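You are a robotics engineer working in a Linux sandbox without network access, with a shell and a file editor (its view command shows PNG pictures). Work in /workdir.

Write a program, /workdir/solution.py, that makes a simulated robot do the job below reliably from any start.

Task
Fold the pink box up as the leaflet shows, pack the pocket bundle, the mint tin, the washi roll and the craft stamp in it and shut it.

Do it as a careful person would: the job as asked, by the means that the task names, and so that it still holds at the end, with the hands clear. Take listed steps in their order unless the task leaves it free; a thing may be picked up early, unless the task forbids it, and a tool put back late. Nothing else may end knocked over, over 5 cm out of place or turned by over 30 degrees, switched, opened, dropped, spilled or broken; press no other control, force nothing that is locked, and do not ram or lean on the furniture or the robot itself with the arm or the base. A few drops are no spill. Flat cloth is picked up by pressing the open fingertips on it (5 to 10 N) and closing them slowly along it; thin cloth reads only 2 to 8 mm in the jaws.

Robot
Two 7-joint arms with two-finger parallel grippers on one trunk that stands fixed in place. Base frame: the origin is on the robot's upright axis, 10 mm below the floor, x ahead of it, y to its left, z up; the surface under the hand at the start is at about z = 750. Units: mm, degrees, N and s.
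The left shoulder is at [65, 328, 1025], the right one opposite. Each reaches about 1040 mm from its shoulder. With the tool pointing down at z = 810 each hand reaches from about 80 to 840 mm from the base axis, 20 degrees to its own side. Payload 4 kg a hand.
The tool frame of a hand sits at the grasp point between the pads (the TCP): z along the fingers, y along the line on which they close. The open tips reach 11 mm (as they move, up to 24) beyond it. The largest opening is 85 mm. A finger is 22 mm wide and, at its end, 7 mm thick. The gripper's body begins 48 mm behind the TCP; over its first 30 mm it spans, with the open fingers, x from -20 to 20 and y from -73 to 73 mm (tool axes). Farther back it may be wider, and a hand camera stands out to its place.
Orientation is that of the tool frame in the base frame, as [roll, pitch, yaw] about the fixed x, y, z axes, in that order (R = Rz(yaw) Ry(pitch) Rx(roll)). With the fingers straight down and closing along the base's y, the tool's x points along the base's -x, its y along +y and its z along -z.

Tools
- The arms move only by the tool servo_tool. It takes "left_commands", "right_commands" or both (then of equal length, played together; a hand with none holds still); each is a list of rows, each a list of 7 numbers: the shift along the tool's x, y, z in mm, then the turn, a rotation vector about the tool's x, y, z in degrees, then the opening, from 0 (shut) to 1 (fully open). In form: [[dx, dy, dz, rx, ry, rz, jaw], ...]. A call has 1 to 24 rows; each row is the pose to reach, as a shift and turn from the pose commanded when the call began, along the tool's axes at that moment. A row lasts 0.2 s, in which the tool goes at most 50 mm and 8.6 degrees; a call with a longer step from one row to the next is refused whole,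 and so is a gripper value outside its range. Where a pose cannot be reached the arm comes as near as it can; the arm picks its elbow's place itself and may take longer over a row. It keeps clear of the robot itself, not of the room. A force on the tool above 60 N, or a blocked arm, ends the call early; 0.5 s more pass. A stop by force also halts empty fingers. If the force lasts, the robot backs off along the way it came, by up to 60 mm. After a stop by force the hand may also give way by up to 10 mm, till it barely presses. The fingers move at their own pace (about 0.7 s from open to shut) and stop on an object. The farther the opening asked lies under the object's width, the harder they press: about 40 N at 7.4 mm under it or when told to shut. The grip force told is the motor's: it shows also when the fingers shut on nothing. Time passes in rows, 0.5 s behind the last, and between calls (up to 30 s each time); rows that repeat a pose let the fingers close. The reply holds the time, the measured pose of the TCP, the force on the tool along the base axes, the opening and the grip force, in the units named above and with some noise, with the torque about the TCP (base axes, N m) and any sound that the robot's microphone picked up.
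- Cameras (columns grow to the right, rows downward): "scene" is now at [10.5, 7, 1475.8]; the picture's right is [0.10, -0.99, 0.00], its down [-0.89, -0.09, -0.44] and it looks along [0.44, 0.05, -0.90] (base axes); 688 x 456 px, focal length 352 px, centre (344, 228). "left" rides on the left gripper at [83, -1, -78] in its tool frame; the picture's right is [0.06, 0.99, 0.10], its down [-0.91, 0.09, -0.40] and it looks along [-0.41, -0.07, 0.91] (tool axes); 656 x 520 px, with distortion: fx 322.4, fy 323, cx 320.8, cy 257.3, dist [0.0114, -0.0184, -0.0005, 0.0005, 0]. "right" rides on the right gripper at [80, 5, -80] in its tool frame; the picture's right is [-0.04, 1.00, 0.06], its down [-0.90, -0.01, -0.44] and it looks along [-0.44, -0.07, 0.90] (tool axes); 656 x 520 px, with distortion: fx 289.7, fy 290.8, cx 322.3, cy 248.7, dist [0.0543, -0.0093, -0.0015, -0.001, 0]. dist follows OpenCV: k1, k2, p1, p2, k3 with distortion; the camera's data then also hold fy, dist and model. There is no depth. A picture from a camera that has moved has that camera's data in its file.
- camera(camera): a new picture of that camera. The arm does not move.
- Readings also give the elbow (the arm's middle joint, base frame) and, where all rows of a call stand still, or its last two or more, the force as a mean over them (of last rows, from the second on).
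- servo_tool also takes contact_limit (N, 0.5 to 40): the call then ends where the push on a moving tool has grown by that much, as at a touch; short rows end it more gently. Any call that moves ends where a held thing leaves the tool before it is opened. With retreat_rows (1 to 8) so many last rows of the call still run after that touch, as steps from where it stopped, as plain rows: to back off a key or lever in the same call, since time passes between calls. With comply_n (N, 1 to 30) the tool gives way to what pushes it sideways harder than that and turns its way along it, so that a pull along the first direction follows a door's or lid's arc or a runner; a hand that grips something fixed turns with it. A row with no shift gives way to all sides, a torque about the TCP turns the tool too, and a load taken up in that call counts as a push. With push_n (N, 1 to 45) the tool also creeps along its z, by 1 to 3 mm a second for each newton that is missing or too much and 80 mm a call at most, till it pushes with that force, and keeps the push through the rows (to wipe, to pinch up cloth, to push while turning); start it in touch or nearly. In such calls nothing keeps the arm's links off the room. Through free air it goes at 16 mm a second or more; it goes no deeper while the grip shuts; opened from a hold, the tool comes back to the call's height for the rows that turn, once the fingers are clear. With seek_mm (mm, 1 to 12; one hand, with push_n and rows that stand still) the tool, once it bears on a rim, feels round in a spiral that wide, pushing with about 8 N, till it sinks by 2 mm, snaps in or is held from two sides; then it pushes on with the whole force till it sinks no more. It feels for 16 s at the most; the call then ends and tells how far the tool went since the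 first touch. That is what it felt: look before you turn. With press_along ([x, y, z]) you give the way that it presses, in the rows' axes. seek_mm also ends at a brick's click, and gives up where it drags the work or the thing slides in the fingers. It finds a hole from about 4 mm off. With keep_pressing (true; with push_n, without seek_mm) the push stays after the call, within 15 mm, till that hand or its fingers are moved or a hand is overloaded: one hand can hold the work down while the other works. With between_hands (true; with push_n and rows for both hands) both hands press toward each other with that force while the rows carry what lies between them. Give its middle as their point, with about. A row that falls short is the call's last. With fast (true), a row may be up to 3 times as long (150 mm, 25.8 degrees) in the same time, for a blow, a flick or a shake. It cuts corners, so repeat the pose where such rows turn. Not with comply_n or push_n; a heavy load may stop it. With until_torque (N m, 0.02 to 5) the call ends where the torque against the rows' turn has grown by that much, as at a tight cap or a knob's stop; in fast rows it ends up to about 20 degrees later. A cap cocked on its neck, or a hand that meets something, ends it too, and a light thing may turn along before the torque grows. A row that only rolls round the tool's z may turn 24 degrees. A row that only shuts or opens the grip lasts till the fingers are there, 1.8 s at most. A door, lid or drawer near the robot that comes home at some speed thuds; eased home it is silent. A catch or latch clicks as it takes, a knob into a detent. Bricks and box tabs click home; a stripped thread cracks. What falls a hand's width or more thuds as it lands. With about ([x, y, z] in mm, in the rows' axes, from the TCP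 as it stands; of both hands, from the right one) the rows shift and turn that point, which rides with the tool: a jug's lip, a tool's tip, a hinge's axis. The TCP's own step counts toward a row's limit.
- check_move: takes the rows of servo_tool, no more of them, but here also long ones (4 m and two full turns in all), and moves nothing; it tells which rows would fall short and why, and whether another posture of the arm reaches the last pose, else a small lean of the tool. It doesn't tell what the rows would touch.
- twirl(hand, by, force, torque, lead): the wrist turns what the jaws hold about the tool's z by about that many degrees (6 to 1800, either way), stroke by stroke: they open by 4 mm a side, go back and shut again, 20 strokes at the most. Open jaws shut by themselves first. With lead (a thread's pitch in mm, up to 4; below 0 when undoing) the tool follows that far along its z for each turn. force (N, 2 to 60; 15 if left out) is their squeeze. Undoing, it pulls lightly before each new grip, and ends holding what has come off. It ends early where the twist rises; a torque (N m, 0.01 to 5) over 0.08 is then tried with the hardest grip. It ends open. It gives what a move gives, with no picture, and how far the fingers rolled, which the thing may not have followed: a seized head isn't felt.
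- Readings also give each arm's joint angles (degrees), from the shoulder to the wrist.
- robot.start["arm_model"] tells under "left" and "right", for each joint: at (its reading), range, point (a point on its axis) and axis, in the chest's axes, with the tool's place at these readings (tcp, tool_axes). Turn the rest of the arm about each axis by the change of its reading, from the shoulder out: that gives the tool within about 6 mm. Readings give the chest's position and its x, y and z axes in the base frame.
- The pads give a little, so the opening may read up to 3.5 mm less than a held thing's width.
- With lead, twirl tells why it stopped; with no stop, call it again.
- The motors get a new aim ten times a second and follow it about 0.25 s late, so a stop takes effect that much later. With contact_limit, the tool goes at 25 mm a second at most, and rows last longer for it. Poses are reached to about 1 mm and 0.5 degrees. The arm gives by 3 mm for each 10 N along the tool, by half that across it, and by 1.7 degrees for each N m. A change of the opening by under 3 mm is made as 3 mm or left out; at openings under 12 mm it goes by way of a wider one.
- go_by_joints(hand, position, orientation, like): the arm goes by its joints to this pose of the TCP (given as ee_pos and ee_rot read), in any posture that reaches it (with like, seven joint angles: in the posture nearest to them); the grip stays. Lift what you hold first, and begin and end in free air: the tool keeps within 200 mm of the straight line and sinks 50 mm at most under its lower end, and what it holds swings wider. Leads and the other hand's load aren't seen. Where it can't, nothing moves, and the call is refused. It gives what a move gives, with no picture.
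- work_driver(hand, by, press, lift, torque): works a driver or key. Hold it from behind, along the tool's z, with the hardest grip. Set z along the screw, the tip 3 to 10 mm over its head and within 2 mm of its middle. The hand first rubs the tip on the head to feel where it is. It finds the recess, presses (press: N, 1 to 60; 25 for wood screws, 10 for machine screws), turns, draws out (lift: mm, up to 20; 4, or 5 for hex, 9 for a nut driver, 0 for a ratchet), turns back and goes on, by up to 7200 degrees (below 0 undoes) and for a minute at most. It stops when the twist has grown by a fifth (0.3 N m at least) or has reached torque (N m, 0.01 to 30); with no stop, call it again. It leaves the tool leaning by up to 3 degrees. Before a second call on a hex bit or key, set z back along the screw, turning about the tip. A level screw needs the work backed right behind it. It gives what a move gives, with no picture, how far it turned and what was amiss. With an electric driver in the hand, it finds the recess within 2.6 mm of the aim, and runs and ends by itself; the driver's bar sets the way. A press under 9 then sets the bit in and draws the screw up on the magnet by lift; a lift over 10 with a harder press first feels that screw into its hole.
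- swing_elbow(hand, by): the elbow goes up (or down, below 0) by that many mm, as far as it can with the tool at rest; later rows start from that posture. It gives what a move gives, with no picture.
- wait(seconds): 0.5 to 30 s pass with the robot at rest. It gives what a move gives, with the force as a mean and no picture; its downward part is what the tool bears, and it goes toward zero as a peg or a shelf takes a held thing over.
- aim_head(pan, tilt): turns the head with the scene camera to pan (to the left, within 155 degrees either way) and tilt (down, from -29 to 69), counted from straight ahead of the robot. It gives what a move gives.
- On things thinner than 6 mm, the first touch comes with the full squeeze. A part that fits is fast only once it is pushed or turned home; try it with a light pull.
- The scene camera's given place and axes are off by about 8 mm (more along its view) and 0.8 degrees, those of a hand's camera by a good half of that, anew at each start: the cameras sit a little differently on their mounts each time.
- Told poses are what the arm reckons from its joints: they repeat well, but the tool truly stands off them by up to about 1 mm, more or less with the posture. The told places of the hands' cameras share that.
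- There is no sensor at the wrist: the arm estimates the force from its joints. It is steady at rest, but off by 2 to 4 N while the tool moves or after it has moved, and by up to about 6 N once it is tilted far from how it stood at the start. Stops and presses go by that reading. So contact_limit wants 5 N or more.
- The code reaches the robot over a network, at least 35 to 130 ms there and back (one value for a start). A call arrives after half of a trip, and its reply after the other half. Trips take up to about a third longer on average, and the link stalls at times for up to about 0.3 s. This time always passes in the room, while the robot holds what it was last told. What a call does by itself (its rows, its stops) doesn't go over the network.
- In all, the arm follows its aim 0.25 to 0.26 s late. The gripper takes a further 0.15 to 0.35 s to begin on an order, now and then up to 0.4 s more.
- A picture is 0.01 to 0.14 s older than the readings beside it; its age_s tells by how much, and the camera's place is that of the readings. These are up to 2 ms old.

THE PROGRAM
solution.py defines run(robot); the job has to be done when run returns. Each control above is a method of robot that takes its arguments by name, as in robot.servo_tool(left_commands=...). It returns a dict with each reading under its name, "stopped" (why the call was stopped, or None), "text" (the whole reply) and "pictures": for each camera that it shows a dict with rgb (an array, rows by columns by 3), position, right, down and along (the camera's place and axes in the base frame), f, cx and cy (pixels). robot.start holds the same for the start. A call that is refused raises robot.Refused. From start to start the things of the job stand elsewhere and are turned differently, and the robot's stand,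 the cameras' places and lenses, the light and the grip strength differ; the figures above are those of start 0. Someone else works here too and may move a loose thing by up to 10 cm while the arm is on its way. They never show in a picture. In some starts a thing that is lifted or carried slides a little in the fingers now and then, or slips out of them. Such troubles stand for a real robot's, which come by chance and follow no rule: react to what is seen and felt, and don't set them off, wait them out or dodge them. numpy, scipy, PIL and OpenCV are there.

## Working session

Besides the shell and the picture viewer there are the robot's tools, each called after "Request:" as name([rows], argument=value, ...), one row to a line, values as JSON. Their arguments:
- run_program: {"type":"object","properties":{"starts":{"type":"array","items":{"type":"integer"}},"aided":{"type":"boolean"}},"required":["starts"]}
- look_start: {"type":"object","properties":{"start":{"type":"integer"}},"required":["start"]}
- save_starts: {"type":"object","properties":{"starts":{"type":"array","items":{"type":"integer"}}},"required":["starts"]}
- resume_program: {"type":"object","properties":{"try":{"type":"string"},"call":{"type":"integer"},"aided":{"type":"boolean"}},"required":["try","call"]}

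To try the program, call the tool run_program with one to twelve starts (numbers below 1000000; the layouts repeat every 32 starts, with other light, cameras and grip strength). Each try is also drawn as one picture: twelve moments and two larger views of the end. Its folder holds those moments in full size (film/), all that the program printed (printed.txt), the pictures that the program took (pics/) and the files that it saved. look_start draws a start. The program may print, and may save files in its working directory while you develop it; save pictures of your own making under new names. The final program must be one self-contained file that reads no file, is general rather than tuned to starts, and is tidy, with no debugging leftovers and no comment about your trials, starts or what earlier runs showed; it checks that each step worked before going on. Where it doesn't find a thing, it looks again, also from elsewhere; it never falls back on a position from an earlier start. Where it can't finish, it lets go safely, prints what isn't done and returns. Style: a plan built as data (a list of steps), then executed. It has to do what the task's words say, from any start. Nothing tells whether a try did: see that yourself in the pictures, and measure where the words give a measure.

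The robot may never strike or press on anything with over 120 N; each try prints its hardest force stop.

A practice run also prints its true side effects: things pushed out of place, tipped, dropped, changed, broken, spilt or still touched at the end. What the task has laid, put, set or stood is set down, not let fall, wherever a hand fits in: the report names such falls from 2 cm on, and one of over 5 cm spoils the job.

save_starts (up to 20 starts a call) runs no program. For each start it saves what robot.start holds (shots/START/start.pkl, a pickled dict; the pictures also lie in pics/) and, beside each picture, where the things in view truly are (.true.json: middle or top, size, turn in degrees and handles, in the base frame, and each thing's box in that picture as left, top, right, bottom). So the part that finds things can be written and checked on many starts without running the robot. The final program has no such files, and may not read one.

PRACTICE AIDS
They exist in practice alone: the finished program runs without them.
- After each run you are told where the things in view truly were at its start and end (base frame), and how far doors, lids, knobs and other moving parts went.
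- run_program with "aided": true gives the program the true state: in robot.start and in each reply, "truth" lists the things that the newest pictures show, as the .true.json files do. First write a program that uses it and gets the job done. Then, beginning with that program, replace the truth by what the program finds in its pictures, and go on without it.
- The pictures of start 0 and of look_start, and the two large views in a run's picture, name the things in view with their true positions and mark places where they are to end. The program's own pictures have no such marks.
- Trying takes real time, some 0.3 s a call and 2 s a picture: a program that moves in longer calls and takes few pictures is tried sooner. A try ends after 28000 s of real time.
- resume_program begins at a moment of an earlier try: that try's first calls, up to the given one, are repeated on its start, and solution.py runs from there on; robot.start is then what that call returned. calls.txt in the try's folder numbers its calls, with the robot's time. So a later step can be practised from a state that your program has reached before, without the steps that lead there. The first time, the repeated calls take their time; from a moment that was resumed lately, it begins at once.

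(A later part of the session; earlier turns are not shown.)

Request:
run_program(starts=[0,1,2,3,4,7,9,10,11,12], aided=true)

```text
start 0: the program ran to its end; ended at 868 s after 449 calls; force stops 0; side effects: pocket bundle was let fall 3 cm into its place; picture: runs/066_start0/film.png
truly, at the start (base frame, mm): pink box middle [475.0, -96.0, 751.0], turned 148.0 degrees; pocket bundle middle [503.0, 318.0, 758.0], turned -71.0 degrees; pink box inside top [474.0, -98.0, 753.0], turned 148.0 degrees; mint tin middle [367.0, 308.0, 760.0], turned 6.0 degrees; washi roll middle [351.0, 201.0, 759.0], turned -7.0 degrees; craft stamp middle [517.0, 243.0, 760.0], turned 109.0 degrees; pink box right side middle [385.0, -40.0, 751.0], turned to -0.0 degrees (shut 90.0, open 0.0); pink box back wall middle [421.0, -182.0, 751.0], turned to -0.0 degrees (shut 90.0, open 0.0); pink box front wall middle [529.0, -11.0, 751.0], turned to -0.0 degrees (shut 90.0, open 0.0); pink box right back ear middle [332.0, -125.0, 751.0], turned to 0.0 degrees (shut 90.0, open 0.0); pink box right front ear middle [440.0, 47.0, 751.0], turned to -0.0 degrees (shut 90.0, open 0.0); pink box wall top middle [544.0, 13.0, 751.0], turned to -0.0 degrees (shut 90.0, open 0.0); pink box left side middle [565.0, -153.0, 751.0], turned to -0.0 degrees (shut 90.0, open 0.0); pink box inner wall middle [558.0, 36.0, 751.0], turned to 0.0 degrees (shut 90.0, open 0.0); pink box left back ear middle [511.0, -238.0, 751.0], turned to 0.0 degrees (shut 90.0, open 0.0); pink box left front ear middle [619.0, -66.0, 751.0], turned to -0.0 degrees (shut 90.0, open 0.0)
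truly, at the end (base frame, mm): pink box middle [400.0, -1.0, 751.0], turned -174.0 degrees; pink box inside top [400.0, -3.0, 753.0], turned -174.0 degrees; mint tin middle [367.0, 308.0, 760.0], turned 6.0 degrees; washi roll middle [351.0, 201.0, 759.0], turned -7.0 degrees; craft stamp middle [517.0, 243.0, 760.0], turned 109.0 degrees; pink box wall top middle [393.0, 72.0, 800.0], turned to 90.7 degrees (shut 90.0, open 0.0); pink box front wall middle [392.0, 75.0, 776.0], turned to 89.4 degrees (shut 90.0, open 0.0); pink box lid flap middle [394.0, 64.0, 781.0], turned to 87.2 degrees (shut 90.0, open 0.0); pink box back wall middle [408.0, -79.0, 776.0], turned to 87.4 degrees (shut 90.0, open 0.0); pink box inner wall middle [393.0, 68.0, 776.0], turned to 88.5 degrees (shut 90.0, open 0.0); pink box left back ear middle [461.0, -69.0, 776.0], turned to 89.4 degrees (shut 90.0, open 0.0); pink box lid middle [401.0, -8.0, 800.0], turned to 92.4 degrees (shut 90.0, open 0.0); pink box right lid wing middle [325.0, -13.0, 782.0], turned to 94.6 degrees (shut 90.0, open 0.0); pink box right side middle [319.0, -9.0, 776.0], turned to 89.7 degrees (shut 90.0, open 0.0); pink box left lid wing middle [478.0, 2.0, 782.0], turned to 88.1 degrees (shut 90.0, open 0.0); pink box left side middle [481.0, 7.0, 776.0], turned to 89.3 degrees (shut 90.0, open 0.0)
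truly, parts that move: pink box right side turns from 90 (shut) to 0 (open) degrees: -0 at the start, -0 to 144.3 on the way, 89.7 at the end; pink box back wall turns from 90 (shut) to 0 (open) degrees: -0 at the start, -0.1 to 90.5 on the way, 87.4 at the end; pink box front wall turns from 90 (shut) to 0 (open) degrees: -0 at the start, -0.1 to 93.4 on the way, 89.4 at the end; pink box right back ear turns from 90 (shut) to 0 (open) degrees: 0 at the start, -22.8 to 157.8 on the way, 89.4 at the end; pink box right front ear turns from 90 (shut) to 0 (open) degrees: -0 at the start, -22.9 to 159.2 on the way, 90 at the end; pink box wall top turns from 90 (shut) to 0 (open) degrees: -0 at the start, -0.1 to 94.3 on the way, 90.7 at the end; pink box left side turns from 90 (shut) to 0 (open) degrees: -0 at the start, -0 to 144.1 on the way, 89.3 at the end; pink box inner wall turns from 90 (shut) to 0 (open) degrees: 0 at the start, 0 to 122.3 on the way, 88.5 at the end

start 1: the program ran to its end; ended at 1146 s after 547 calls; force stops 0; side effects: none; picture: runs/066_start1/film.png
truly, at the start (base frame, mm): pink box middle [500.0, -233.0, 733.0], turned 175.0 degrees; pocket bundle middle [634.0, 112.0, 740.0], turned 150.0 degrees; pink box inside top [500.0, -235.0, 734.0], turned 175.0 degrees; mint tin middle [549.0, 152.0, 742.0], turned -10.0 degrees; washi roll middle [578.0, 209.0, 741.0], turned 1.0 degrees; craft stamp middle [660.0, 173.0, 741.0], turned 116.0 degrees; pink box right side middle [394.0, -224.0, 733.0], turned to -0.0 degrees (shut 90.0, open 0.0); pink box front wall middle [509.0, -133.0, 733.0], turned to -0.0 degrees (shut 90.0, open 0.0); pink box back wall middle [491.0, -334.0, 733.0], turned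 to -0.0 degrees (shut 90.0, open 0.0); pink box left side middle [606.0, -243.0, 733.0], turned to -0.0 degrees (shut 90.0, open 0.0); pink box wall top middle [512.0, -105.0, 733.0], turned to -0.0 degrees (shut 90.0, open 0.0); pink box right front ear middle [404.0, -122.0, 733.0], turned to -0.0 degrees (shut 90.0, open 0.0); pink box right back ear middle [386.0, -324.0, 733.0], turned to 0.0 degrees (shut 90.0, open 0.0); pink box left front ear middle [615.0, -141.0, 733.0], turned to -0.0 degrees (shut 90.0, open 0.0); pink box left back ear middle [597.0, -343.0, 733.0], turned to 0.0 degrees (shut 90.0, open 0.0); pink box inner wall middle [514.0, -77.0, 733.0], turned to 0.0 degrees (shut 90.0, open 0.0)
truly, at the end (base frame, mm): pink box middle [520.0, -50.0, 733.0], turned 179.0 degrees; pink box wall top middle [522.0, 23.0, 782.0], turned to 90.7 degrees (shut 90.0, open 0.0); pink box front wall middle [522.0, 26.0, 758.0], turned to 89.4 degrees (shut 90.0, open 0.0); pink box lid flap middle [522.0, 15.0, 762.0], turned to 87.3 degrees (shut 90.0, open 0.0); pink box inner wall middle [522.0, 19.0, 758.0], turned to 88.5 degrees (shut 90.0, open 0.0); pink box back wall middle [519.0, -128.0, 758.0], turned to 87.4 degrees (shut 90.0, open 0.0); pink box left back ear middle [573.0, -125.0, 758.0], turned to 89.4 degrees (shut 90.0, open 0.0); pink box lid middle [520.0, -57.0, 782.0], turned to 92.3 degrees (shut 90.0, open 0.0); pink box right lid wing middle [443.0, -53.0, 763.0], turned to 90.5 degrees (shut 90.0, open 0.0); pink box right side middle [439.0, -48.0, 758.0], turned to 89.7 degrees (shut 90.0, open 0.0); pink box left lid wing middle [595.0, -56.0, 764.0], turned to 95.4 degrees (shut 90.0, open 0.0); pink box left side middle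 [602.0, -52.0, 758.0], turned to 89.6 degrees (shut 90.0, open 0.0); leaflet middle [838.0, -196.0, 864.0], turned -80.0 degrees
truly, parts that move: pink box right side turns from 90 (shut) to 0 (open) degrees: -0 at the start, -0 to 143.7 on the way, 89.7 at the end; pink box front wall turns from 90 (shut) to 0 (open) degrees: -0 at the start, -0.1 to 92.2 on the way, 89.4 at the end; pink box back wall turns from 90 (shut) to 0 (open) degrees: -0 at the start, -0.1 to 90.5 on the way, 87.4 at the end; pink box left side turns from 90 (shut) to 0 (open) degrees: -0 at the start, -0 to 142.9 on the way, 89.6 at the end; pink box wall top turns from 90 (shut) to 0 (open) degrees: -0 at the start, -0.1 to 93.9 on the way, 90.7 at the end; pink box right front ear turns from 90 (shut) to 0 (open) degrees: -0 at the start, -21.3 to 159.7 on the way, 89.6 at the end; pink box right back ear turns from 90 (shut) to 0 (open) degrees: 0 at the start, -21.3 to 158.4 on the way, 89.5 at the end; pink box left front ear turns from 90 (shut) to 0 (open) degrees: -0 at the start, -18.8 to 157.2 on the way, 89.6 at the end

start 2: the program ran to its end; ended at 1419 s after 623 calls; force stops 0; side effects: craft stamp was let fall 5 cm into its place; picture: runs/066_start2/film.png
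truly, at the start (base frame, mm): pink box middle [463.0, -190.0, 740.0], turned 171.0 degrees; pocket bundle middle [404.0, 48.0, 747.0], turned -103.0 degrees; pink box inside top [463.0, -192.0, 742.0], turned 171.0 degrees; mint tin middle [572.0, 114.0, 749.0], turned 20.0 degrees; washi roll middle [404.0, 153.0, 748.0], turned -8.0 degrees; craft stamp middle [566.0, 209.0, 749.0], turned 55.0 degrees; pink box front wall middle [479.0, -90.0, 740.0], turned to -0.0 degrees (shut 90.0, open 0.0); pink box right side middle [358.0, -173.0, 740.0], turned to -0.0 degrees (shut 90.0, open 0.0); pink box wall top middle [484.0, -63.0, 740.0], turned to -0.0 degrees (shut 90.0, open 0.0); pink box right front ear middle [375.0, -72.0, 740.0], turned to -0.0 degrees (shut 90.0, open 0.0); pink box inner wall middle [488.0, -35.0, 740.0], turned to 0.0 degrees (shut 90.0, open 0.0); pink box left side middle [568.0, -207.0, 740.0], turned to -0.0 degrees (shut 90.0, open 0.0); pink box back wall middle [446.0, -290.0, 740.0], turned to -0.0 degrees (shut 90.0, open 0.0); pink box left front ear middle [584.0, -106.0, 740.0], turned to -0.0 degrees (shut 90.0, open 0.0); pink box right back ear middle [342.0, -272.0, 740.0], turned to 0.0 degrees (shut 90.0, open 0.0); pink box left back ear middle [551.0, -307.0, 740.0], turned to 0.0 degrees (shut 90.0, open 0.0)
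truly, at the end (base frame, mm): pink box middle [461.0, -93.0, 740.0], turned -177.0 degrees; pink box inside top [461.0, -94.0, 742.0], turned -177.0 degrees; pink box wall top middle [458.0, -19.0, 789.0], turned to 90.7 degrees (shut 90.0, open 0.0); pink box front wall middle [458.0, -16.0, 765.0], turned to 89.4 degrees (shut 90.0, open 0.0); pink box lid flap middle [458.0, -27.0, 771.0], turned to 87.6 degrees (shut 90.0, open 0.0); pink box inner wall middle [458.0, -23.0, 765.0], turned to 88.5 degrees (shut 90.0, open 0.0); pink box back wall middle [464.0, -170.0, 765.0], turned to 87.4 degrees (shut 90.0, open 0.0); pink box left back ear middle [518.0, -164.0, 765.0], turned to 89.4 degrees (shut 90.0, open 0.0); pink box lid middle [461.0, -100.0, 790.0], turned to 92.0 degrees (shut 90.0, open 0.0); pink box right lid wing middle [384.0, -100.0, 771.0], turned to 90.4 degrees (shut 90.0, open 0.0); pink box right side middle [379.0, -96.0, 765.0], turned to 89.6 degrees (shut 90.0, open 0.0); pink box left lid wing middle [536.0, -93.0, 771.0], turned to 96.1 degrees (shut 90.0, open 0.0); pink box left side middle [543.0, -89.0, 765.0], turned to 89.6 degrees (shut 90.0, open 0.0); leaflet middle [863.0, -176.0, 871.0], turned -93.0 degrees
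truly, parts that move: pink box front wall turns from 90 (shut) to 0 (open) degrees: -0 at the start, -0.1 to 92 on the way, 89.4 at the end; pink box right side turns from 90 (shut) to 0 (open) degrees: -0 at the start, -0 to 144.1 on the way, 89.6 at the end; pink box wall top turns from 90 (shut) to 0 (open) degrees: -0 at the start, -0.1 to 93.9 on the way, 90.7 at the end; pink box right front ear turns from 90 (shut) to 0 (open) degrees: -0 at the start, -22.3 to 161.6 on the way, 89.6 at the end; pink box inner wall turns from 90 (shut) to 0 (open) degrees: 0 at the start, 0 to 122.1 on the way, 88.5 at the end; pink box left side turns from 90 (shut) to 0 (open) degrees: -0 at the start, -0 to 143 on the way, 89.6 at the end; pink box back wall turns from 90 (shut) to 0 (open) degrees: -0 at the start, -0.1 to 90.5 on the way, 87.4 at the end; pink box left front ear turns from 90 (shut) to 0 (open) degrees: -0 at the start, -19.1 to 158.1 on the way, 89.6 at the end

start 3: the program ran to its end; ended at 1349 s after 607 calls; force stops 0; side effects: swap bundle was dropped, not set down; pocket bundle was let fall 7 cm into its place; washi roll was let fall 3 cm into its place; picture: runs/066_start3/film.png
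truly, at the start (base frame, mm): pink box middle [444.0, -170.0, 737.0], turned 177.0 degrees; pocket bundle middle [429.0, 64.0, 745.0], turned -117.0 degrees; pink box inside top [444.0, -172.0, 739.0], turned 177.0 degrees; mint tin middle [495.0, 166.0, 745.0], turned 39.0 degrees; washi roll middle [515.0, 58.0, 745.0], turned 25.0 degrees; craft stamp middle [398.0, 171.0, 746.0], turned 159.0 degrees; pink box back wall middle [439.0, -272.0, 737.0], turned to -0.0 degrees (shut 90.0, open 0.0); pink box left back ear middle [545.0, -276.0, 737.0], turned to 0.0 degrees (shut 90.0, open 0.0); pink box left side middle [550.0, -176.0, 737.0], turned to -0.0 degrees (shut 90.0, open 0.0); pink box lid middle [434.0, -368.0, 737.0], turned to 0.0 degrees (shut 90.0, open 0.0); pink box left lid wing middle [530.0, -375.0, 737.0], turned to 0.0 degrees (shut 90.0, open 0.0); pink box right back ear middle [333.0, -266.0, 737.0], turned to 0.0 degrees (shut 90.0, open 0.0); pink box right side middle [338.0, -165.0, 737.0], turned to -0.0 degrees (shut 90.0, open 0.0); pink box right lid wing middle [338.0, -366.0, 737.0], turned to 0.0 degrees (shut 90.0, open 0.0); pink box front wall middle [449.0, -69.0, 737.0], turned to -0.0 degrees (shut 90.0, open 0.0); pink box left front ear middle [554.0, -73.0, 737.0], turned to -0.0 degrees (shut 90.0, open 0.0)
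truly, at the end (base frame, mm): pink box middle [456.0, -100.0, 737.0], turned -180.0 degrees; pink box inside top [456.0, -102.0, 739.0], turned -180.0 degrees; pink box wall top middle [456.0, -26.0, 786.0], turned to 90.6 degrees (shut 90.0, open 0.0); pink box front wall middle [456.0, -23.0, 762.0], turned to 89.4 degrees (shut 90.0, open 0.0); pink box lid flap middle [456.0, -35.0, 767.0], turned to 87.2 degrees (shut 90.0, open 0.0); pink box inner wall middle [456.0, -30.0, 762.0], turned to 88.6 degrees (shut 90.0, open 0.0); pink box back wall middle [457.0, -178.0, 762.0], turned to 87.4 degrees (shut 90.0, open 0.0); pink box left back ear middle [511.0, -173.0, 762.0], turned to 89.4 degrees (shut 90.0, open 0.0); pink box lid middle [456.0, -107.0, 786.0], turned to 92.4 degrees (shut 90.0, open 0.0); pink box right lid wing middle [380.0, -104.0, 768.0], turned to 90.2 degrees (shut 90.0, open 0.0); pink box right side middle [375.0, -100.0, 762.0], turned to 89.7 degrees (shut 90.0, open 0.0); pink box left lid wing middle [532.0, -104.0, 768.0], turned to 95.9 degrees (shut 90.0, open 0.0); pink box left side middle [538.0, -100.0, 762.0], turned to 89.7 degrees (shut 90.0, open 0.0); leaflet middle [846.0, -131.0, 868.0], turned -86.0 degrees
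truly, parts that move: pink box back wall turns from 90 (shut) to 0 (open) degrees: -0 at the start, -0.1 to 90.5 on the way, 87.4 at the end; pink box left back ear turns from 90 (shut) to 0 (open) degrees: 0 at the start, -21.2 to 157.4 on the way, 89.4 at the end; pink box left side turns from 90 (shut) to 0 (open) degrees: -0 at the start, -0 to 143.7 on the way, 89.7 at the end; pink box lid turns from 90 (shut) to 0 (open) degrees: 0 at the start, -0.2 to 92.5 on the way, 92.4 at the end; pink box left lid wing turns from 90 (shut) to 0 (open) degrees: 0 at the start, 0 to 166.8 on the way, 95.9 at the end; pink box right back ear turns from 90 (shut) to 0 (open) degrees: 0 at the start, -21 to 158.9 on the way, 89.5 at the end; pink box right side turns from 90 (shut) to 0 (open) degrees: -0 at the start, -0 to 143.6 on the way, 89.7 at the end; pink box right lid wing turns from 90 (shut) to 0 (open) degrees: 0 at the start, 0 to 166.6 on the way, 90.2 at the end

start 4: the program ran to its end; ended at 913 s after 485 calls; force stops 0; side effects: craft stamp was let fall 4 cm into its place; picture: runs/066_start4/film.png
truly, at the start (base frame, mm): pink box middle [409.0, -300.0, 744.0], turned -175.0 degrees; pocket bundle middle [401.0, 188.0, 752.0], turned 155.0 degrees; pink box inside top [409.0, -302.0, 746.0], turned -175.0 degrees; mint tin middle [502.0, 111.0, 752.0], turned -41.0 degrees; washi roll middle [522.0, 12.0, 752.0], turned -4.0 degrees; craft stamp middle [355.0, 14.0, 753.0], turned 156.0 degrees; pink box left side middle [515.0, -292.0, 744.0], turned to -0.0 degrees (shut 90.0, open 0.0); pink box left front ear middle [506.0, -190.0, 744.0], turned to -0.0 degrees (shut 90.0, open 0.0); pink box front wall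 middle [401.0, -199.0, 744.0], turned to -0.0 degrees (shut 90.0, open 0.0); pink box wall top middle [399.0, -171.0, 744.0], turned to -0.0 degrees (shut 90.0, open 0.0); pink box left back ear middle [522.0, -392.0, 744.0], turned to 0.0 degrees (shut 90.0, open 0.0); pink box back wall middle [417.0, -401.0, 744.0], turned to -0.0 degrees (shut 90.0, open 0.0); pink box inner wall middle [396.0, -144.0, 744.0], turned to 0.0 degrees (shut 90.0, open 0.0); leaflet middle [752.0, -154.0, 875.0], turned -92.0 degrees; pink box right side middle [303.0, -309.0, 744.0], turned to -0.0 degrees (shut 90.0, open 0.0); pink box right front ear middle [295.0, -206.0, 744.0], turned to -0.0 degrees (shut 90.0, open 0.0)
truly, at the end (base frame, mm): pink box middle [420.0, -156.0, 744.0], turned -176.0 degrees; pocket bundle middle [382.0, 124.0, 752.0], turned 4.0 degrees; pink box inside top [420.0, -158.0, 746.0], turned -176.0 degrees; mint tin middle [502.0, 111.0, 752.0], turned -41.0 degrees; washi roll middle [522.0, 12.0, 752.0], turned -4.0 degrees; craft stamp middle [372.0, -22.0, 753.0], turned 145.0 degrees; pink box lid flap middle [435.0, -362.0, 894.0], turned to 74.1 degrees (shut 90.0, open 0.0); pink box wall top middle [415.0, -83.0, 793.0], turned to 90.7 degrees (shut 90.0, open 0.0); pink box front wall middle [415.0, -80.0, 769.0], turned to 89.4 degrees (shut 90.0, open 0.0); pink box inner wall middle [415.0, -87.0, 769.0], turned to 88.5 degrees (shut 90.0, open 0.0); pink box lid middle [432.0, -320.0, 827.0], turned to 0.3 degrees (shut 90.0, open 0.0); pink box right lid wing middle [356.0, -315.0, 843.0], turned to 96.7 degrees (shut 90.0, open 0.0); pink box left lid wing middle [508.0, -304.0, 843.0], turned to 89.9 degrees (shut 90.0, open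 0.0); pink box right side middle [339.0, -162.0, 769.0], turned to 89.7 degrees (shut 90.0, open 0.0); pink box left side middle [502.0, -151.0, 769.0], turned to 89.7 degrees (shut 90.0, open 0.0); pink box right back ear middle [371.0, -233.0, 769.0], turned to 90.1 degrees (shut 90.0, open 0.0)
truly, parts that move: pink box left side turns from 90 (shut) to 0 (open) degrees: -0 at the start, -0 to 144.7 on the way, 89.7 at the end; pink box left front ear turns from 90 (shut) to 0 (open) degrees: -0 at the start, -23.8 to 172 on the way, 89.6 at the end; pink box front wall turns from 90 (shut) to 0 (open) degrees: -0 at the start, -0.1 to 93.4 on the way, 89.4 at the end; pink box wall top turns from 90 (shut) to 0 (open) degrees: -0 at the start, -0.1 to 94.3 on the way, 90.7 at the end; pink box left back ear turns from 90 (shut) to 0 (open) degrees: 0 at the start, -23.7 to 159 on the way, 89.9 at the end; pink box back wall turns from 90 (shut) to 0 (open) degrees: -0 at the start, -0.1 to 90.5 on the way, 43.4 at the end; pink box inner wall turns from 90 (shut) to 0 (open) degrees: 0 at the start, 0 to 123 on the way, 88.5 at the end; pink box right side turns from 90 (shut) to 0 (open) degrees: -0 at the start, -0 to 143.6 on the way, 89.7 at the end

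start 7: the program ran to its end; ended at 782 s after 422 calls; force stops 0; side effects: pocket bundle was let fall 4 cm into its place; picture: runs/066_start7/film.png
truly, at the start (base frame, mm): pink box middle [679.0, -244.0, 735.0], turned 152.0 degrees; pocket bundle middle [659.0, 268.0, 743.0], turned -162.0 degrees; pink box inside top [678.0, -245.0, 736.0], turned 152.0 degrees; mint tin middle [761.0, 241.0, 743.0], turned 39.0 degrees; washi roll middle [645.0, 106.0, 743.0], turned -40.0 degrees; craft stamp middle [759.0, 142.0, 743.0], turned 66.0 degrees; pink box right back ear middle [538.0, -282.0, 735.0], turned to 0.0 degrees (shut 90.0, open 0.0); pink box right side middle [586.0, -193.0, 735.0], turned to -0.0 degrees (shut 90.0, open 0.0); pink box back wall middle [631.0, -333.0, 735.0], turned to -0.0 degrees (shut 90.0, open 0.0); pink box right lid wing middle [499.0, -374.0, 735.0], turned to 0.0 degrees (shut 90.0, open 0.0); pink box lid middle [585.0, -417.0, 735.0], turned to 0.0 degrees (shut 90.0, open 0.0); pink box right front ear middle [635.0, -103.0, 735.0], turned to -0.0 degrees (shut 90.0, open 0.0); pink box front wall middle [727.0, -155.0, 735.0], turned to -0.0 degrees (shut 90.0, open 0.0); pink box left back ear middle [724.0, -383.0, 735.0], turned to 0.0 degrees (shut 90.0, open 0.0); pink box left side middle [772.0, -295.0, 735.0], turned to -0.0 degrees (shut 90.0, open 0.0); pink box wall top middle [741.0, -130.0, 735.0], turned to -0.0 degrees (shut 90.0, open 0.0)
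truly, at the end (base frame, mm): pocket bundle middle [635.0, 104.0, 743.0], turned 172.0 degrees; pink box inside top [624.0, 3.0, 736.0], turned 172.0 degrees; mint tin middle [761.0, 241.0, 743.0], turned 39.0 degrees; washi roll middle [710.0, 154.0, 743.0], turned -44.0 degrees; craft stamp middle [759.0, 142.0, 743.0], turned 66.0 degrees; pink box wall top middle [635.0, 77.0, 784.0], turned to 90.3 degrees (shut 90.0, open 0.0); pink box front wall middle [635.0, 80.0, 759.0], turned to 89.4 degrees (shut 90.0, open 0.0); pink box lid flap middle [634.0, 69.0, 764.0], turned to 87.2 degrees (shut 90.0, open 0.0); pink box back wall middle [613.0, -73.0, 759.0], turned to 87.4 degrees (shut 90.0, open 0.0); pink box lid middle [623.0, -3.0, 784.0], turned to 92.5 degrees (shut 90.0, open 0.0); pink box right lid wing middle [548.0, 11.0, 765.0], turned to 89.9 degrees (shut 90.0, open 0.0); pink box right side middle [544.0, 16.0, 759.0], turned to 89.7 degrees (shut 90.0, open 0.0); pink box left side middle [705.0, -7.0, 759.0], turned to 89.6 degrees (shut 90.0, open 0.0); leaflet middle [977.0, -160.0, 866.0], turned -113.0 degrees
truly, parts that move: pink box right back ear turns from 90 (shut) to 0 (open) degrees: 0 at the start, -22.1 to 158.8 on the way, 89.5 at the end; pink box right side turns from 90 (shut) to 0 (open) degrees: -0 at the start, -0 to 144 on the way, 89.7 at the end; pink box back wall turns from 90 (shut) to 0 (open) degrees: -0 at the start, -0.4 to 90.5 on the way, 87.4 at the end; pink box right lid wing turns from 90 (shut) to 0 (open) degrees: 0 at the start, 0 to 162.1 on the way, 89.9 at the end; pink box lid turns from 90 (shut) to 0 (open) degrees: 0 at the start, -0.3 to 92.5 on the way, 92.5 at the end; pink box right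 front ear turns from 90 (shut) to 0 (open) degrees: -0 at the start, -22.1 to 159.7 on the way, 89.6 at the end; pink box front wall turns from 90 (shut) to 0 (open) degrees: -0 at the start, -0.1 to 92 on the way, 89.4 at the end; pink box left back ear turns from 90 (shut) to 0 (open) degrees: 0 at the start, -16 to 157.9 on the way, 89.4 at the end

start 9: the program ran to its end; ended at 993 s after 502 calls; force stops 0; side effects: none; picture: runs/066_start9/film.png
truly, at the start (base frame, mm): pink box middle [515.0, -243.0, 733.0], turned -172.0 degrees; pocket bundle middle [400.0, 243.0, 740.0], turned -178.0 degrees; pink box inside top [515.0, -245.0, 734.0], turned -172.0 degrees; mint tin middle [450.0, 159.0, 742.0], turned 17.0 degrees; washi roll middle [574.0, 125.0, 740.0], turned -7.0 degrees; craft stamp middle [526.0, 225.0, 741.0], turned 61.0 degrees; pink box front wall middle [502.0, -142.0, 733.0], turned to -0.0 degrees (shut 90.0, open 0.0); pink box right side middle [410.0, -257.0, 733.0], turned to -0.0 degrees (shut 90.0, open 0.0); pink box wall top middle [498.0, -115.0, 733.0], turned to -0.0 degrees (shut 90.0, open 0.0); pink box right front ear middle [396.0, -155.0, 733.0], turned to -0.0 degrees (shut 90.0, open 0.0); pink box left side middle [620.0, -229.0, 733.0], turned to -0.0 degrees (shut 90.0, open 0.0); pink box inner wall middle [494.0, -88.0, 733.0], turned to 0.0 degrees (shut 90.0, open 0.0); pink box back wall middle [528.0, -343.0, 733.0], turned to -0.0 degrees (shut 90.0, open 0.0); pink box left front ear middle [607.0, -127.0, 733.0], turned to -0.0 degrees (shut 90.0, open 0.0); pink box right back ear middle [423.0, -357.0, 733.0], turned to 0.0 degrees (shut 90.0, open 0.0); pink box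 left back ear middle [633.0, -329.0, 733.0], turned to 0.0 degrees (shut 90.0, open 0.0)
truly, at the end (base frame, mm): pink box middle [452.0, -43.0, 733.0], turned -176.0 degrees; pink box inside top [452.0, -44.0, 734.0], turned -176.0 degrees; pink box wall top middle [448.0, 31.0, 782.0], turned to 90.7 degrees (shut 90.0, open 0.0); pink box front wall middle [447.0, 34.0, 757.0], turned to 89.4 degrees (shut 90.0, open 0.0); pink box lid flap middle [448.0, 23.0, 762.0], turned to 87.3 degrees (shut 90.0, open 0.0); pink box inner wall middle [448.0, 27.0, 758.0], turned to 88.4 degrees (shut 90.0, open 0.0); pink box back wall middle [457.0, -120.0, 757.0], turned to 87.4 degrees (shut 90.0, open 0.0); pink box lid middle [453.0, -50.0, 782.0], turned to 92.3 degrees (shut 90.0, open 0.0); pink box right lid wing middle [376.0, -51.0, 763.0], turned to 90.9 degrees (shut 90.0, open 0.0); pink box right side middle [371.0, -48.0, 757.0], turned to 89.7 degrees (shut 90.0, open 0.0); pink box left side middle [534.0, -37.0, 757.0], turned to 89.7 degrees (shut 90.0, open 0.0); leaflet middle [828.0, -66.0, 864.0], turned -105.0 degrees
truly, parts that move: pink box front wall turns from 90 (shut) to 0 (open) degrees: -0 at the start, -0.1 to 91.4 on the way, 89.4 at the end; pink box right side turns from 90 (shut) to 0 (open) degrees: -0 at the start, -0 to 143.8 on the way, 89.7 at the end; pink box wall top turns from 90 (shut) to 0 (open) degrees: -0 at the start, -0.1 to 92.5 on the way, 90.7 at the end; pink box right front ear turns from 90 (shut) to 0 (open) degrees: -0 at the start, -21.4 to 159.8 on the way, 89.6 at the end; pink box left side turns from 90 (shut) to 0 (open) degrees: -0 at the start, -0 to 143.3 on the way, 89.7 at the end; pink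 box inner wall turns from 90 (shut) to 0 (open) degrees: 0 at the start, 0 to 126.5 on the way, 88.4 at the end; pink box back wall turns from 90 (shut) to 0 (open) degrees: -0 at the start, -0.1 to 90.5 on the way, 87.4 at the end; pink box left front ear turns from 90 (shut) to 0 (open) degrees: -0 at the start, -19.9 to 156.6 on the way, 89.6 at the end

start 10: the program ran to its end; ended at 1086 s after 533 calls; force stops 0; side effects: none; picture: runs/066_start10/film.png
truly, at the start (base frame, mm): pink box middle [427.0, -374.0, 739.0], turned 145.0 degrees; pocket bundle middle [474.0, 161.0, 747.0], turned 111.0 degrees; pink box inside top [426.0, -376.0, 740.0], turned 145.0 degrees; mint tin middle [378.0, 113.0, 747.0], turned -22.0 degrees; washi roll middle [382.0, 7.0, 747.0], turned 20.0 degrees; craft stamp middle [474.0, 54.0, 747.0], turned -89.0 degrees; pink box front wall middle [485.0, -292.0, 739.0], turned to -0.0 degrees (shut 90.0, open 0.0); pink box wall top middle [501.0, -269.0, 739.0], turned to -0.0 degrees (shut 90.0, open 0.0); pink box right front ear middle [399.0, -230.0, 739.0], turned to -0.0 degrees (shut 90.0, open 0.0); pink box inner wall middle [517.0, -246.0, 739.0], turned to -0.0 degrees (shut 90.0, open 0.0); pink box right side middle [340.0, -313.0, 739.0], turned to 0.0 degrees (shut 90.0, open 0.0); pink box left front ear middle [572.0, -352.0, 739.0], turned to -0.0 degrees (shut 90.0, open 0.0); pink box left side middle [514.0, -436.0, 739.0], turned to -0.0 degrees (shut 90.0, open 0.0); pink box back wall middle [368.0, -457.0, 739.0], turned to -0.0 degrees (shut 90.0, open 0.0); pink box right back ear middle [282.0, -396.0, 739.0], turned to 0.0 degrees (shut 90.0, open 0.0); pink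 box left back ear middle [455.0, -518.0, 739.0], turned to 0.0 degrees (shut 90.0, open 0.0)
truly, at the end (base frame, mm): pink box wall top middle [434.0, -74.0, 788.0], turned to 91.2 degrees (shut 90.0, open 0.0); pink box front wall middle [434.0, -70.0, 763.0], turned to 89.4 degrees (shut 90.0, open 0.0); pink box lid flap middle [435.0, -82.0, 769.0], turned to 87.7 degrees (shut 90.0, open 0.0); pink box inner wall middle [435.0, -77.0, 763.0], turned to 87.9 degrees (shut 90.0, open 0.0); pink box back wall middle [446.0, -224.0, 763.0], turned to 87.4 degrees (shut 90.0, open 0.0); pink box left back ear middle [500.0, -216.0, 763.0], turned to 89.9 degrees (shut 90.0, open 0.0); pink box lid middle [441.0, -154.0, 789.0], turned to 91.8 degrees (shut 90.0, open 0.0); pink box right lid wing middle [366.0, -156.0, 770.0], turned to 97.1 degrees (shut 90.0, open 0.0); pink box right side middle [359.0, -153.0, 763.0], turned to 89.7 degrees (shut 90.0, open 0.0); pink box left lid wing middle [517.0, -145.0, 770.0], turned to 89.3 degrees (shut 90.0, open 0.0); pink box left side middle [521.0, -141.0, 763.0], turned to 89.7 degrees (shut 90.0, open 0.0); leaflet middle [755.0, -181.0, 870.0], turned -81.0 degrees
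truly, parts that move: pink box front wall turns from 90 (shut) to 0 (open) degrees: -0 at the start, -0.1 to 92.9 on the way, 89.4 at the end; pink box wall top turns from 90 (shut) to 0 (open) degrees: -0 at the start, -0.1 to 94.5 on the way, 91.2 at the end; pink box right front ear turns from 90 (shut) to 0 (open) degrees: -0 at the start, -21.3 to 159.7 on the way, 90 at the end; pink box inner wall turns from 90 (shut) to 0 (open) degrees: -0 at the start, -0.1 to 122.3 on the way, 87.9 at the end; pink box right side turns from 90 (shut) to 0 (open) degrees: 0 at the start, 0 to 143.7 on the way, 89.7 at the end; pink box left front ear turns from 90 (shut) to 0 (open) degrees: -0 at the start, -21.7 to 157.1 on the way, 89.6 at the end; pink box left side turns from 90 (shut) to 0 (open) degrees: -0 at the start, -0 to 143.9 on the way, 89.7 at the end; pink box back wall turns from 90 (shut) to 0 (open) degrees: -0 at the start, -0.1 to 90.5 on the way, 87.4 at the end

start 11: the program ran to its end; ended at 510 s after 272 calls; force stops 0; side effects: none; picture: runs/066_start11/film.png
truly, at the start (base frame, mm): pink box middle [431.0, -239.0, 747.0], turned -172.0 degrees; pocket bundle middle [390.0, 59.0, 754.0], turned -91.0 degrees; pink box inside top [432.0, -241.0, 748.0], turned -172.0 degrees; mint tin middle [441.0, 190.0, 756.0], turned 0.0 degrees; washi roll middle [372.0, 185.0, 755.0], turned -43.0 degrees; craft stamp middle [466.0, 72.0, 755.0], turned 30.0 degrees; pink box left side middle [536.0, -224.0, 747.0], turned to -0.0 degrees (shut 90.0, open 0.0); pink box left back ear middle [551.0, -324.0, 747.0], turned to 0.0 degrees (shut 90.0, open 0.0); pink box back wall middle [446.0, -340.0, 747.0], turned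 to -0.0 degrees (shut 90.0, open 0.0); pink box front wall middle [416.0, -139.0, 747.0], turned to -0.0 degrees (shut 90.0, open 0.0); pink box left front ear middle [521.0, -123.0, 747.0], turned to -0.0 degrees (shut 90.0, open 0.0); pink box wall top middle [412.0, -112.0, 747.0], turned to -0.0 degrees (shut 90.0, open 0.0); pink box right side middle [326.0, -255.0, 747.0], turned to -0.0 degrees (shut 90.0, open 0.0); pink box inner wall middle [408.0, -85.0, 747.0], turned to 0.0 degrees (shut 90.0, open 0.0); pink box right back ear middle [341.0, -355.0, 747.0], turned to 0.0 degrees (shut 90.0, open 0.0); pink box lid middle [460.0, -435.0, 747.0], turned to 0.0 degrees (shut 90.0, open 0.0)
truly, at the end (base frame, mm): pink box middle [460.0, -216.0, 747.0], turned -179.0 degrees; pocket bundle middle [390.0, 59.0, 754.0], turned -91.0 degrees; pink box inside top [460.0, -218.0, 748.0], turned -179.0 degrees; mint tin middle [441.0, 190.0, 756.0], turned 0.0 degrees; washi roll middle [372.0, 185.0, 755.0], turned -43.0 degrees; craft stamp middle [466.0, 72.0, 755.0], turned 30.0 degrees; pink box inner wall middle [459.0, -123.0, 810.0], turned to 62.9 degrees (shut 90.0, open 0.0); pink box wall top middle [459.0, -108.0, 789.0], turned to 16.6 degrees (shut 90.0, open 0.0); pink box right back ear middle [405.0, -290.0, 773.0], turned to 89.7 degrees (shut 90.0, open 0.0); pink box front wall middle [459.0, -124.0, 766.0], turned to 51.5 degrees (shut 90.0, open 0.0); pink box left front ear middle [515.0, -139.0, 775.0], turned to 83.1 degrees (shut 90.0, open 0.0); pink box right front ear middle [405.0, -142.0, 774.0], turned to 86.8 degrees (shut 90.0, open 0.0); pink box back wall middle [461.0, -317.0, 747.0], turned to -0.0 degrees (shut 90.0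, open 0.0); pink box left back ear middle [519.0, -288.0, 775.0], turned to 90.8 degrees (shut 90.0, open 0.0); pink box lid middle [462.0, -413.0, 747.0], turned to 0.0 degrees (shut 90.0, open 0.0); pink box right side middle [377.0, -217.0, 772.0], turned to 85.6 degrees (shut 90.0, open 0.0)
truly, parts that move: pink box left side turns from 90 (shut) to 0 (open) degrees: -0 at the start, -0 to 143.4 on the way, 81.8 at the end; pink box left back ear turns from 90 (shut) to 0 (open) degrees: 0 at the start, -20.4 to 159.8 on the way, 90.8 at the end; pink box back wall turns from 90 (shut) to 0 (open) degrees: -0 at the start, -1.7 to 0.1 on the way, -0 at the end; pink box front wall turns from 90 (shut) to 0 (open) degrees: -0 at the start, -0.1 to 92.3 on the way, 51.5 at the end; pink box left front ear turns from 90 (shut) to 0 (open) degrees: -0 at the start, -20.4 to 159.8 on the way, 83.1 at the end; pink box wall top turns from 90 (shut) to 0 (open) degrees: -0 at the start, -0 to 37.3 on the way, 16.6 at the end; pink box right side turns from 90 (shut) to 0 (open) degrees: -0 at the start, -0 to 143.6 on the way, 85.6 at the end; pink box inner wall turns from 90 (shut) to 0 (open) degrees: 0 at the start, 0 to 102.4 on the way, 62.9 at the end

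start 12: the program ran to its end; ended at 914 s after 495 calls; force stops 0; side effects: mint tin was let fall 3 cm into its place; picture: runs/066_start12/film.png
truly, at the start (base frame, mm): pink box middle [476.0, -247.0, 749.0], turned -150.0 degrees; pocket bundle middle [414.0, 144.0, 756.0], turned -71.0 degrees; pink box inside top [477.0, -249.0, 751.0], turned -150.0 degrees; mint tin middle [442.0, 219.0, 757.0], turned -22.0 degrees; washi roll middle [498.0, 168.0, 756.0], turned -12.0 degrees; craft stamp middle [518.0, 54.0, 758.0], turned -157.0 degrees; pink box front wall middle [425.0, -159.0, 749.0], turned to -0.0 degrees (shut 90.0, open 0.0); pink box wall top middle [412.0, -135.0, 749.0], turned to -0.0 degrees (shut 90.0, open 0.0); pink box inner wall middle [398.0, -111.0, 749.0], turned to 0.0 degrees (shut 90.0, open 0.0); pink box right front ear middle [333.0, -211.0, 749.0], turned to -0.0 degrees (shut 90.0, open 0.0); pink box left front ear middle [517.0, -105.0, 749.0], turned to -0.0 degrees (shut 90.0, open 0.0); pink box right side middle [384.0, -300.0, 749.0], turned to -0.0 degrees (shut 90.0, open 0.0); pink box left side middle [568.0, -194.0, 749.0], turned to -0.0 degrees (shut 90.0, open 0.0); pink box back wall middle [526.0, -335.0, 749.0], turned to -0.0 degrees (shut 90.0, open 0.0); pink box right back ear middle [434.0, -387.0, 749.0], turned to 0.0 degrees (shut 90.0, open 0.0); pink box left back ear middle [618.0, -282.0, 749.0], turned to 0.0 degrees (shut 90.0, open 0.0)
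truly, at the end (base frame, mm): pink box middle [454.0, -115.0, 749.0], turned 179.0 degrees; pocket bundle middle [383.0, 66.0, 756.0], turned 175.0 degrees; pink box inside top [454.0, -117.0, 751.0], turned 179.0 degrees; mint tin middle [443.0, 154.0, 757.0], turned -23.0 degrees; washi roll middle [498.0, 168.0, 756.0], turned -12.0 degrees; craft stamp middle [518.0, 54.0, 758.0], turned -157.0 degrees; pink box lid flap middle [449.0, -322.0, 900.0], turned to 71.6 degrees (shut 90.0, open 0.0); pink box wall top middle [455.0, -42.0, 798.0], turned to 90.7 degrees (shut 90.0, open 0.0); pink box left front ear middle [508.0, -43.0, 774.0], turned to 89.6 degrees (shut 90.0, open 0.0); pink box front wall middle [455.0, -38.0, 774.0], turned to 89.4 degrees (shut 90.0, open 0.0); pink box inner wall middle [455.0, -46.0, 774.0], turned to 88.5 degrees (shut 90.0, open 0.0); pink box lid middle [450.0, -279.0, 833.0], turned to 0.3 degrees (shut 90.0, open 0.0); pink box right lid wing middle [373.0, -267.0, 848.0], turned to 90.3 degrees (shut 90.0, open 0.0); pink box left lid wing middle [525.0, -270.0, 848.0], turned to 96.7 degrees (shut 90.0, open 0.0); pink box left side middle [535.0, -117.0, 774.0], turned to 89.7 degrees (shut 90.0, open 0.0); pink box right side middle [372.0, -113.0, 774.0], turned to 89.7 degrees (shut 90.0, open 0.0)
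truly, parts that move: pink box front wall turns from 90 (shut) to 0 (open) degrees: -0 at the start, -0.1 to 92.2 on the way, 89.4 at the end; pink box wall top turns from 90 (shut) to 0 (open) degrees: -0 at the start, -0.1 to 94 on the way, 90.7 at the end; pink box inner wall turns from 90 (shut) to 0 (open) degrees: 0 at the start, 0 to 123 on the way, 88.5 at the end; pink box right front ear turns from 90 (shut) to 0 (open) degrees: -0 at the start, -21.2 to 159.3 on the way, 89.6 at the end; pink box left front ear turns from 90 (shut) to 0 (open) degrees: -0 at the start, -20.6 to 157.3 on the way, 89.6 at the end; pink box right side turns from 90 (shut) to 0 (open) degrees: -0 at the start, -0 to 143.7 on the way, 89.7 at the end; pink box left side turns from 90 (shut) to 0 (open) degrees: -0 at the start, -0 to 143.5 on the way, 89.7 at the end; pink box back wall turns from 90 (shut) to 0 (open) degrees: -0 at the start, -0.1 to 90.5 on the way, 43.4 at the end
```

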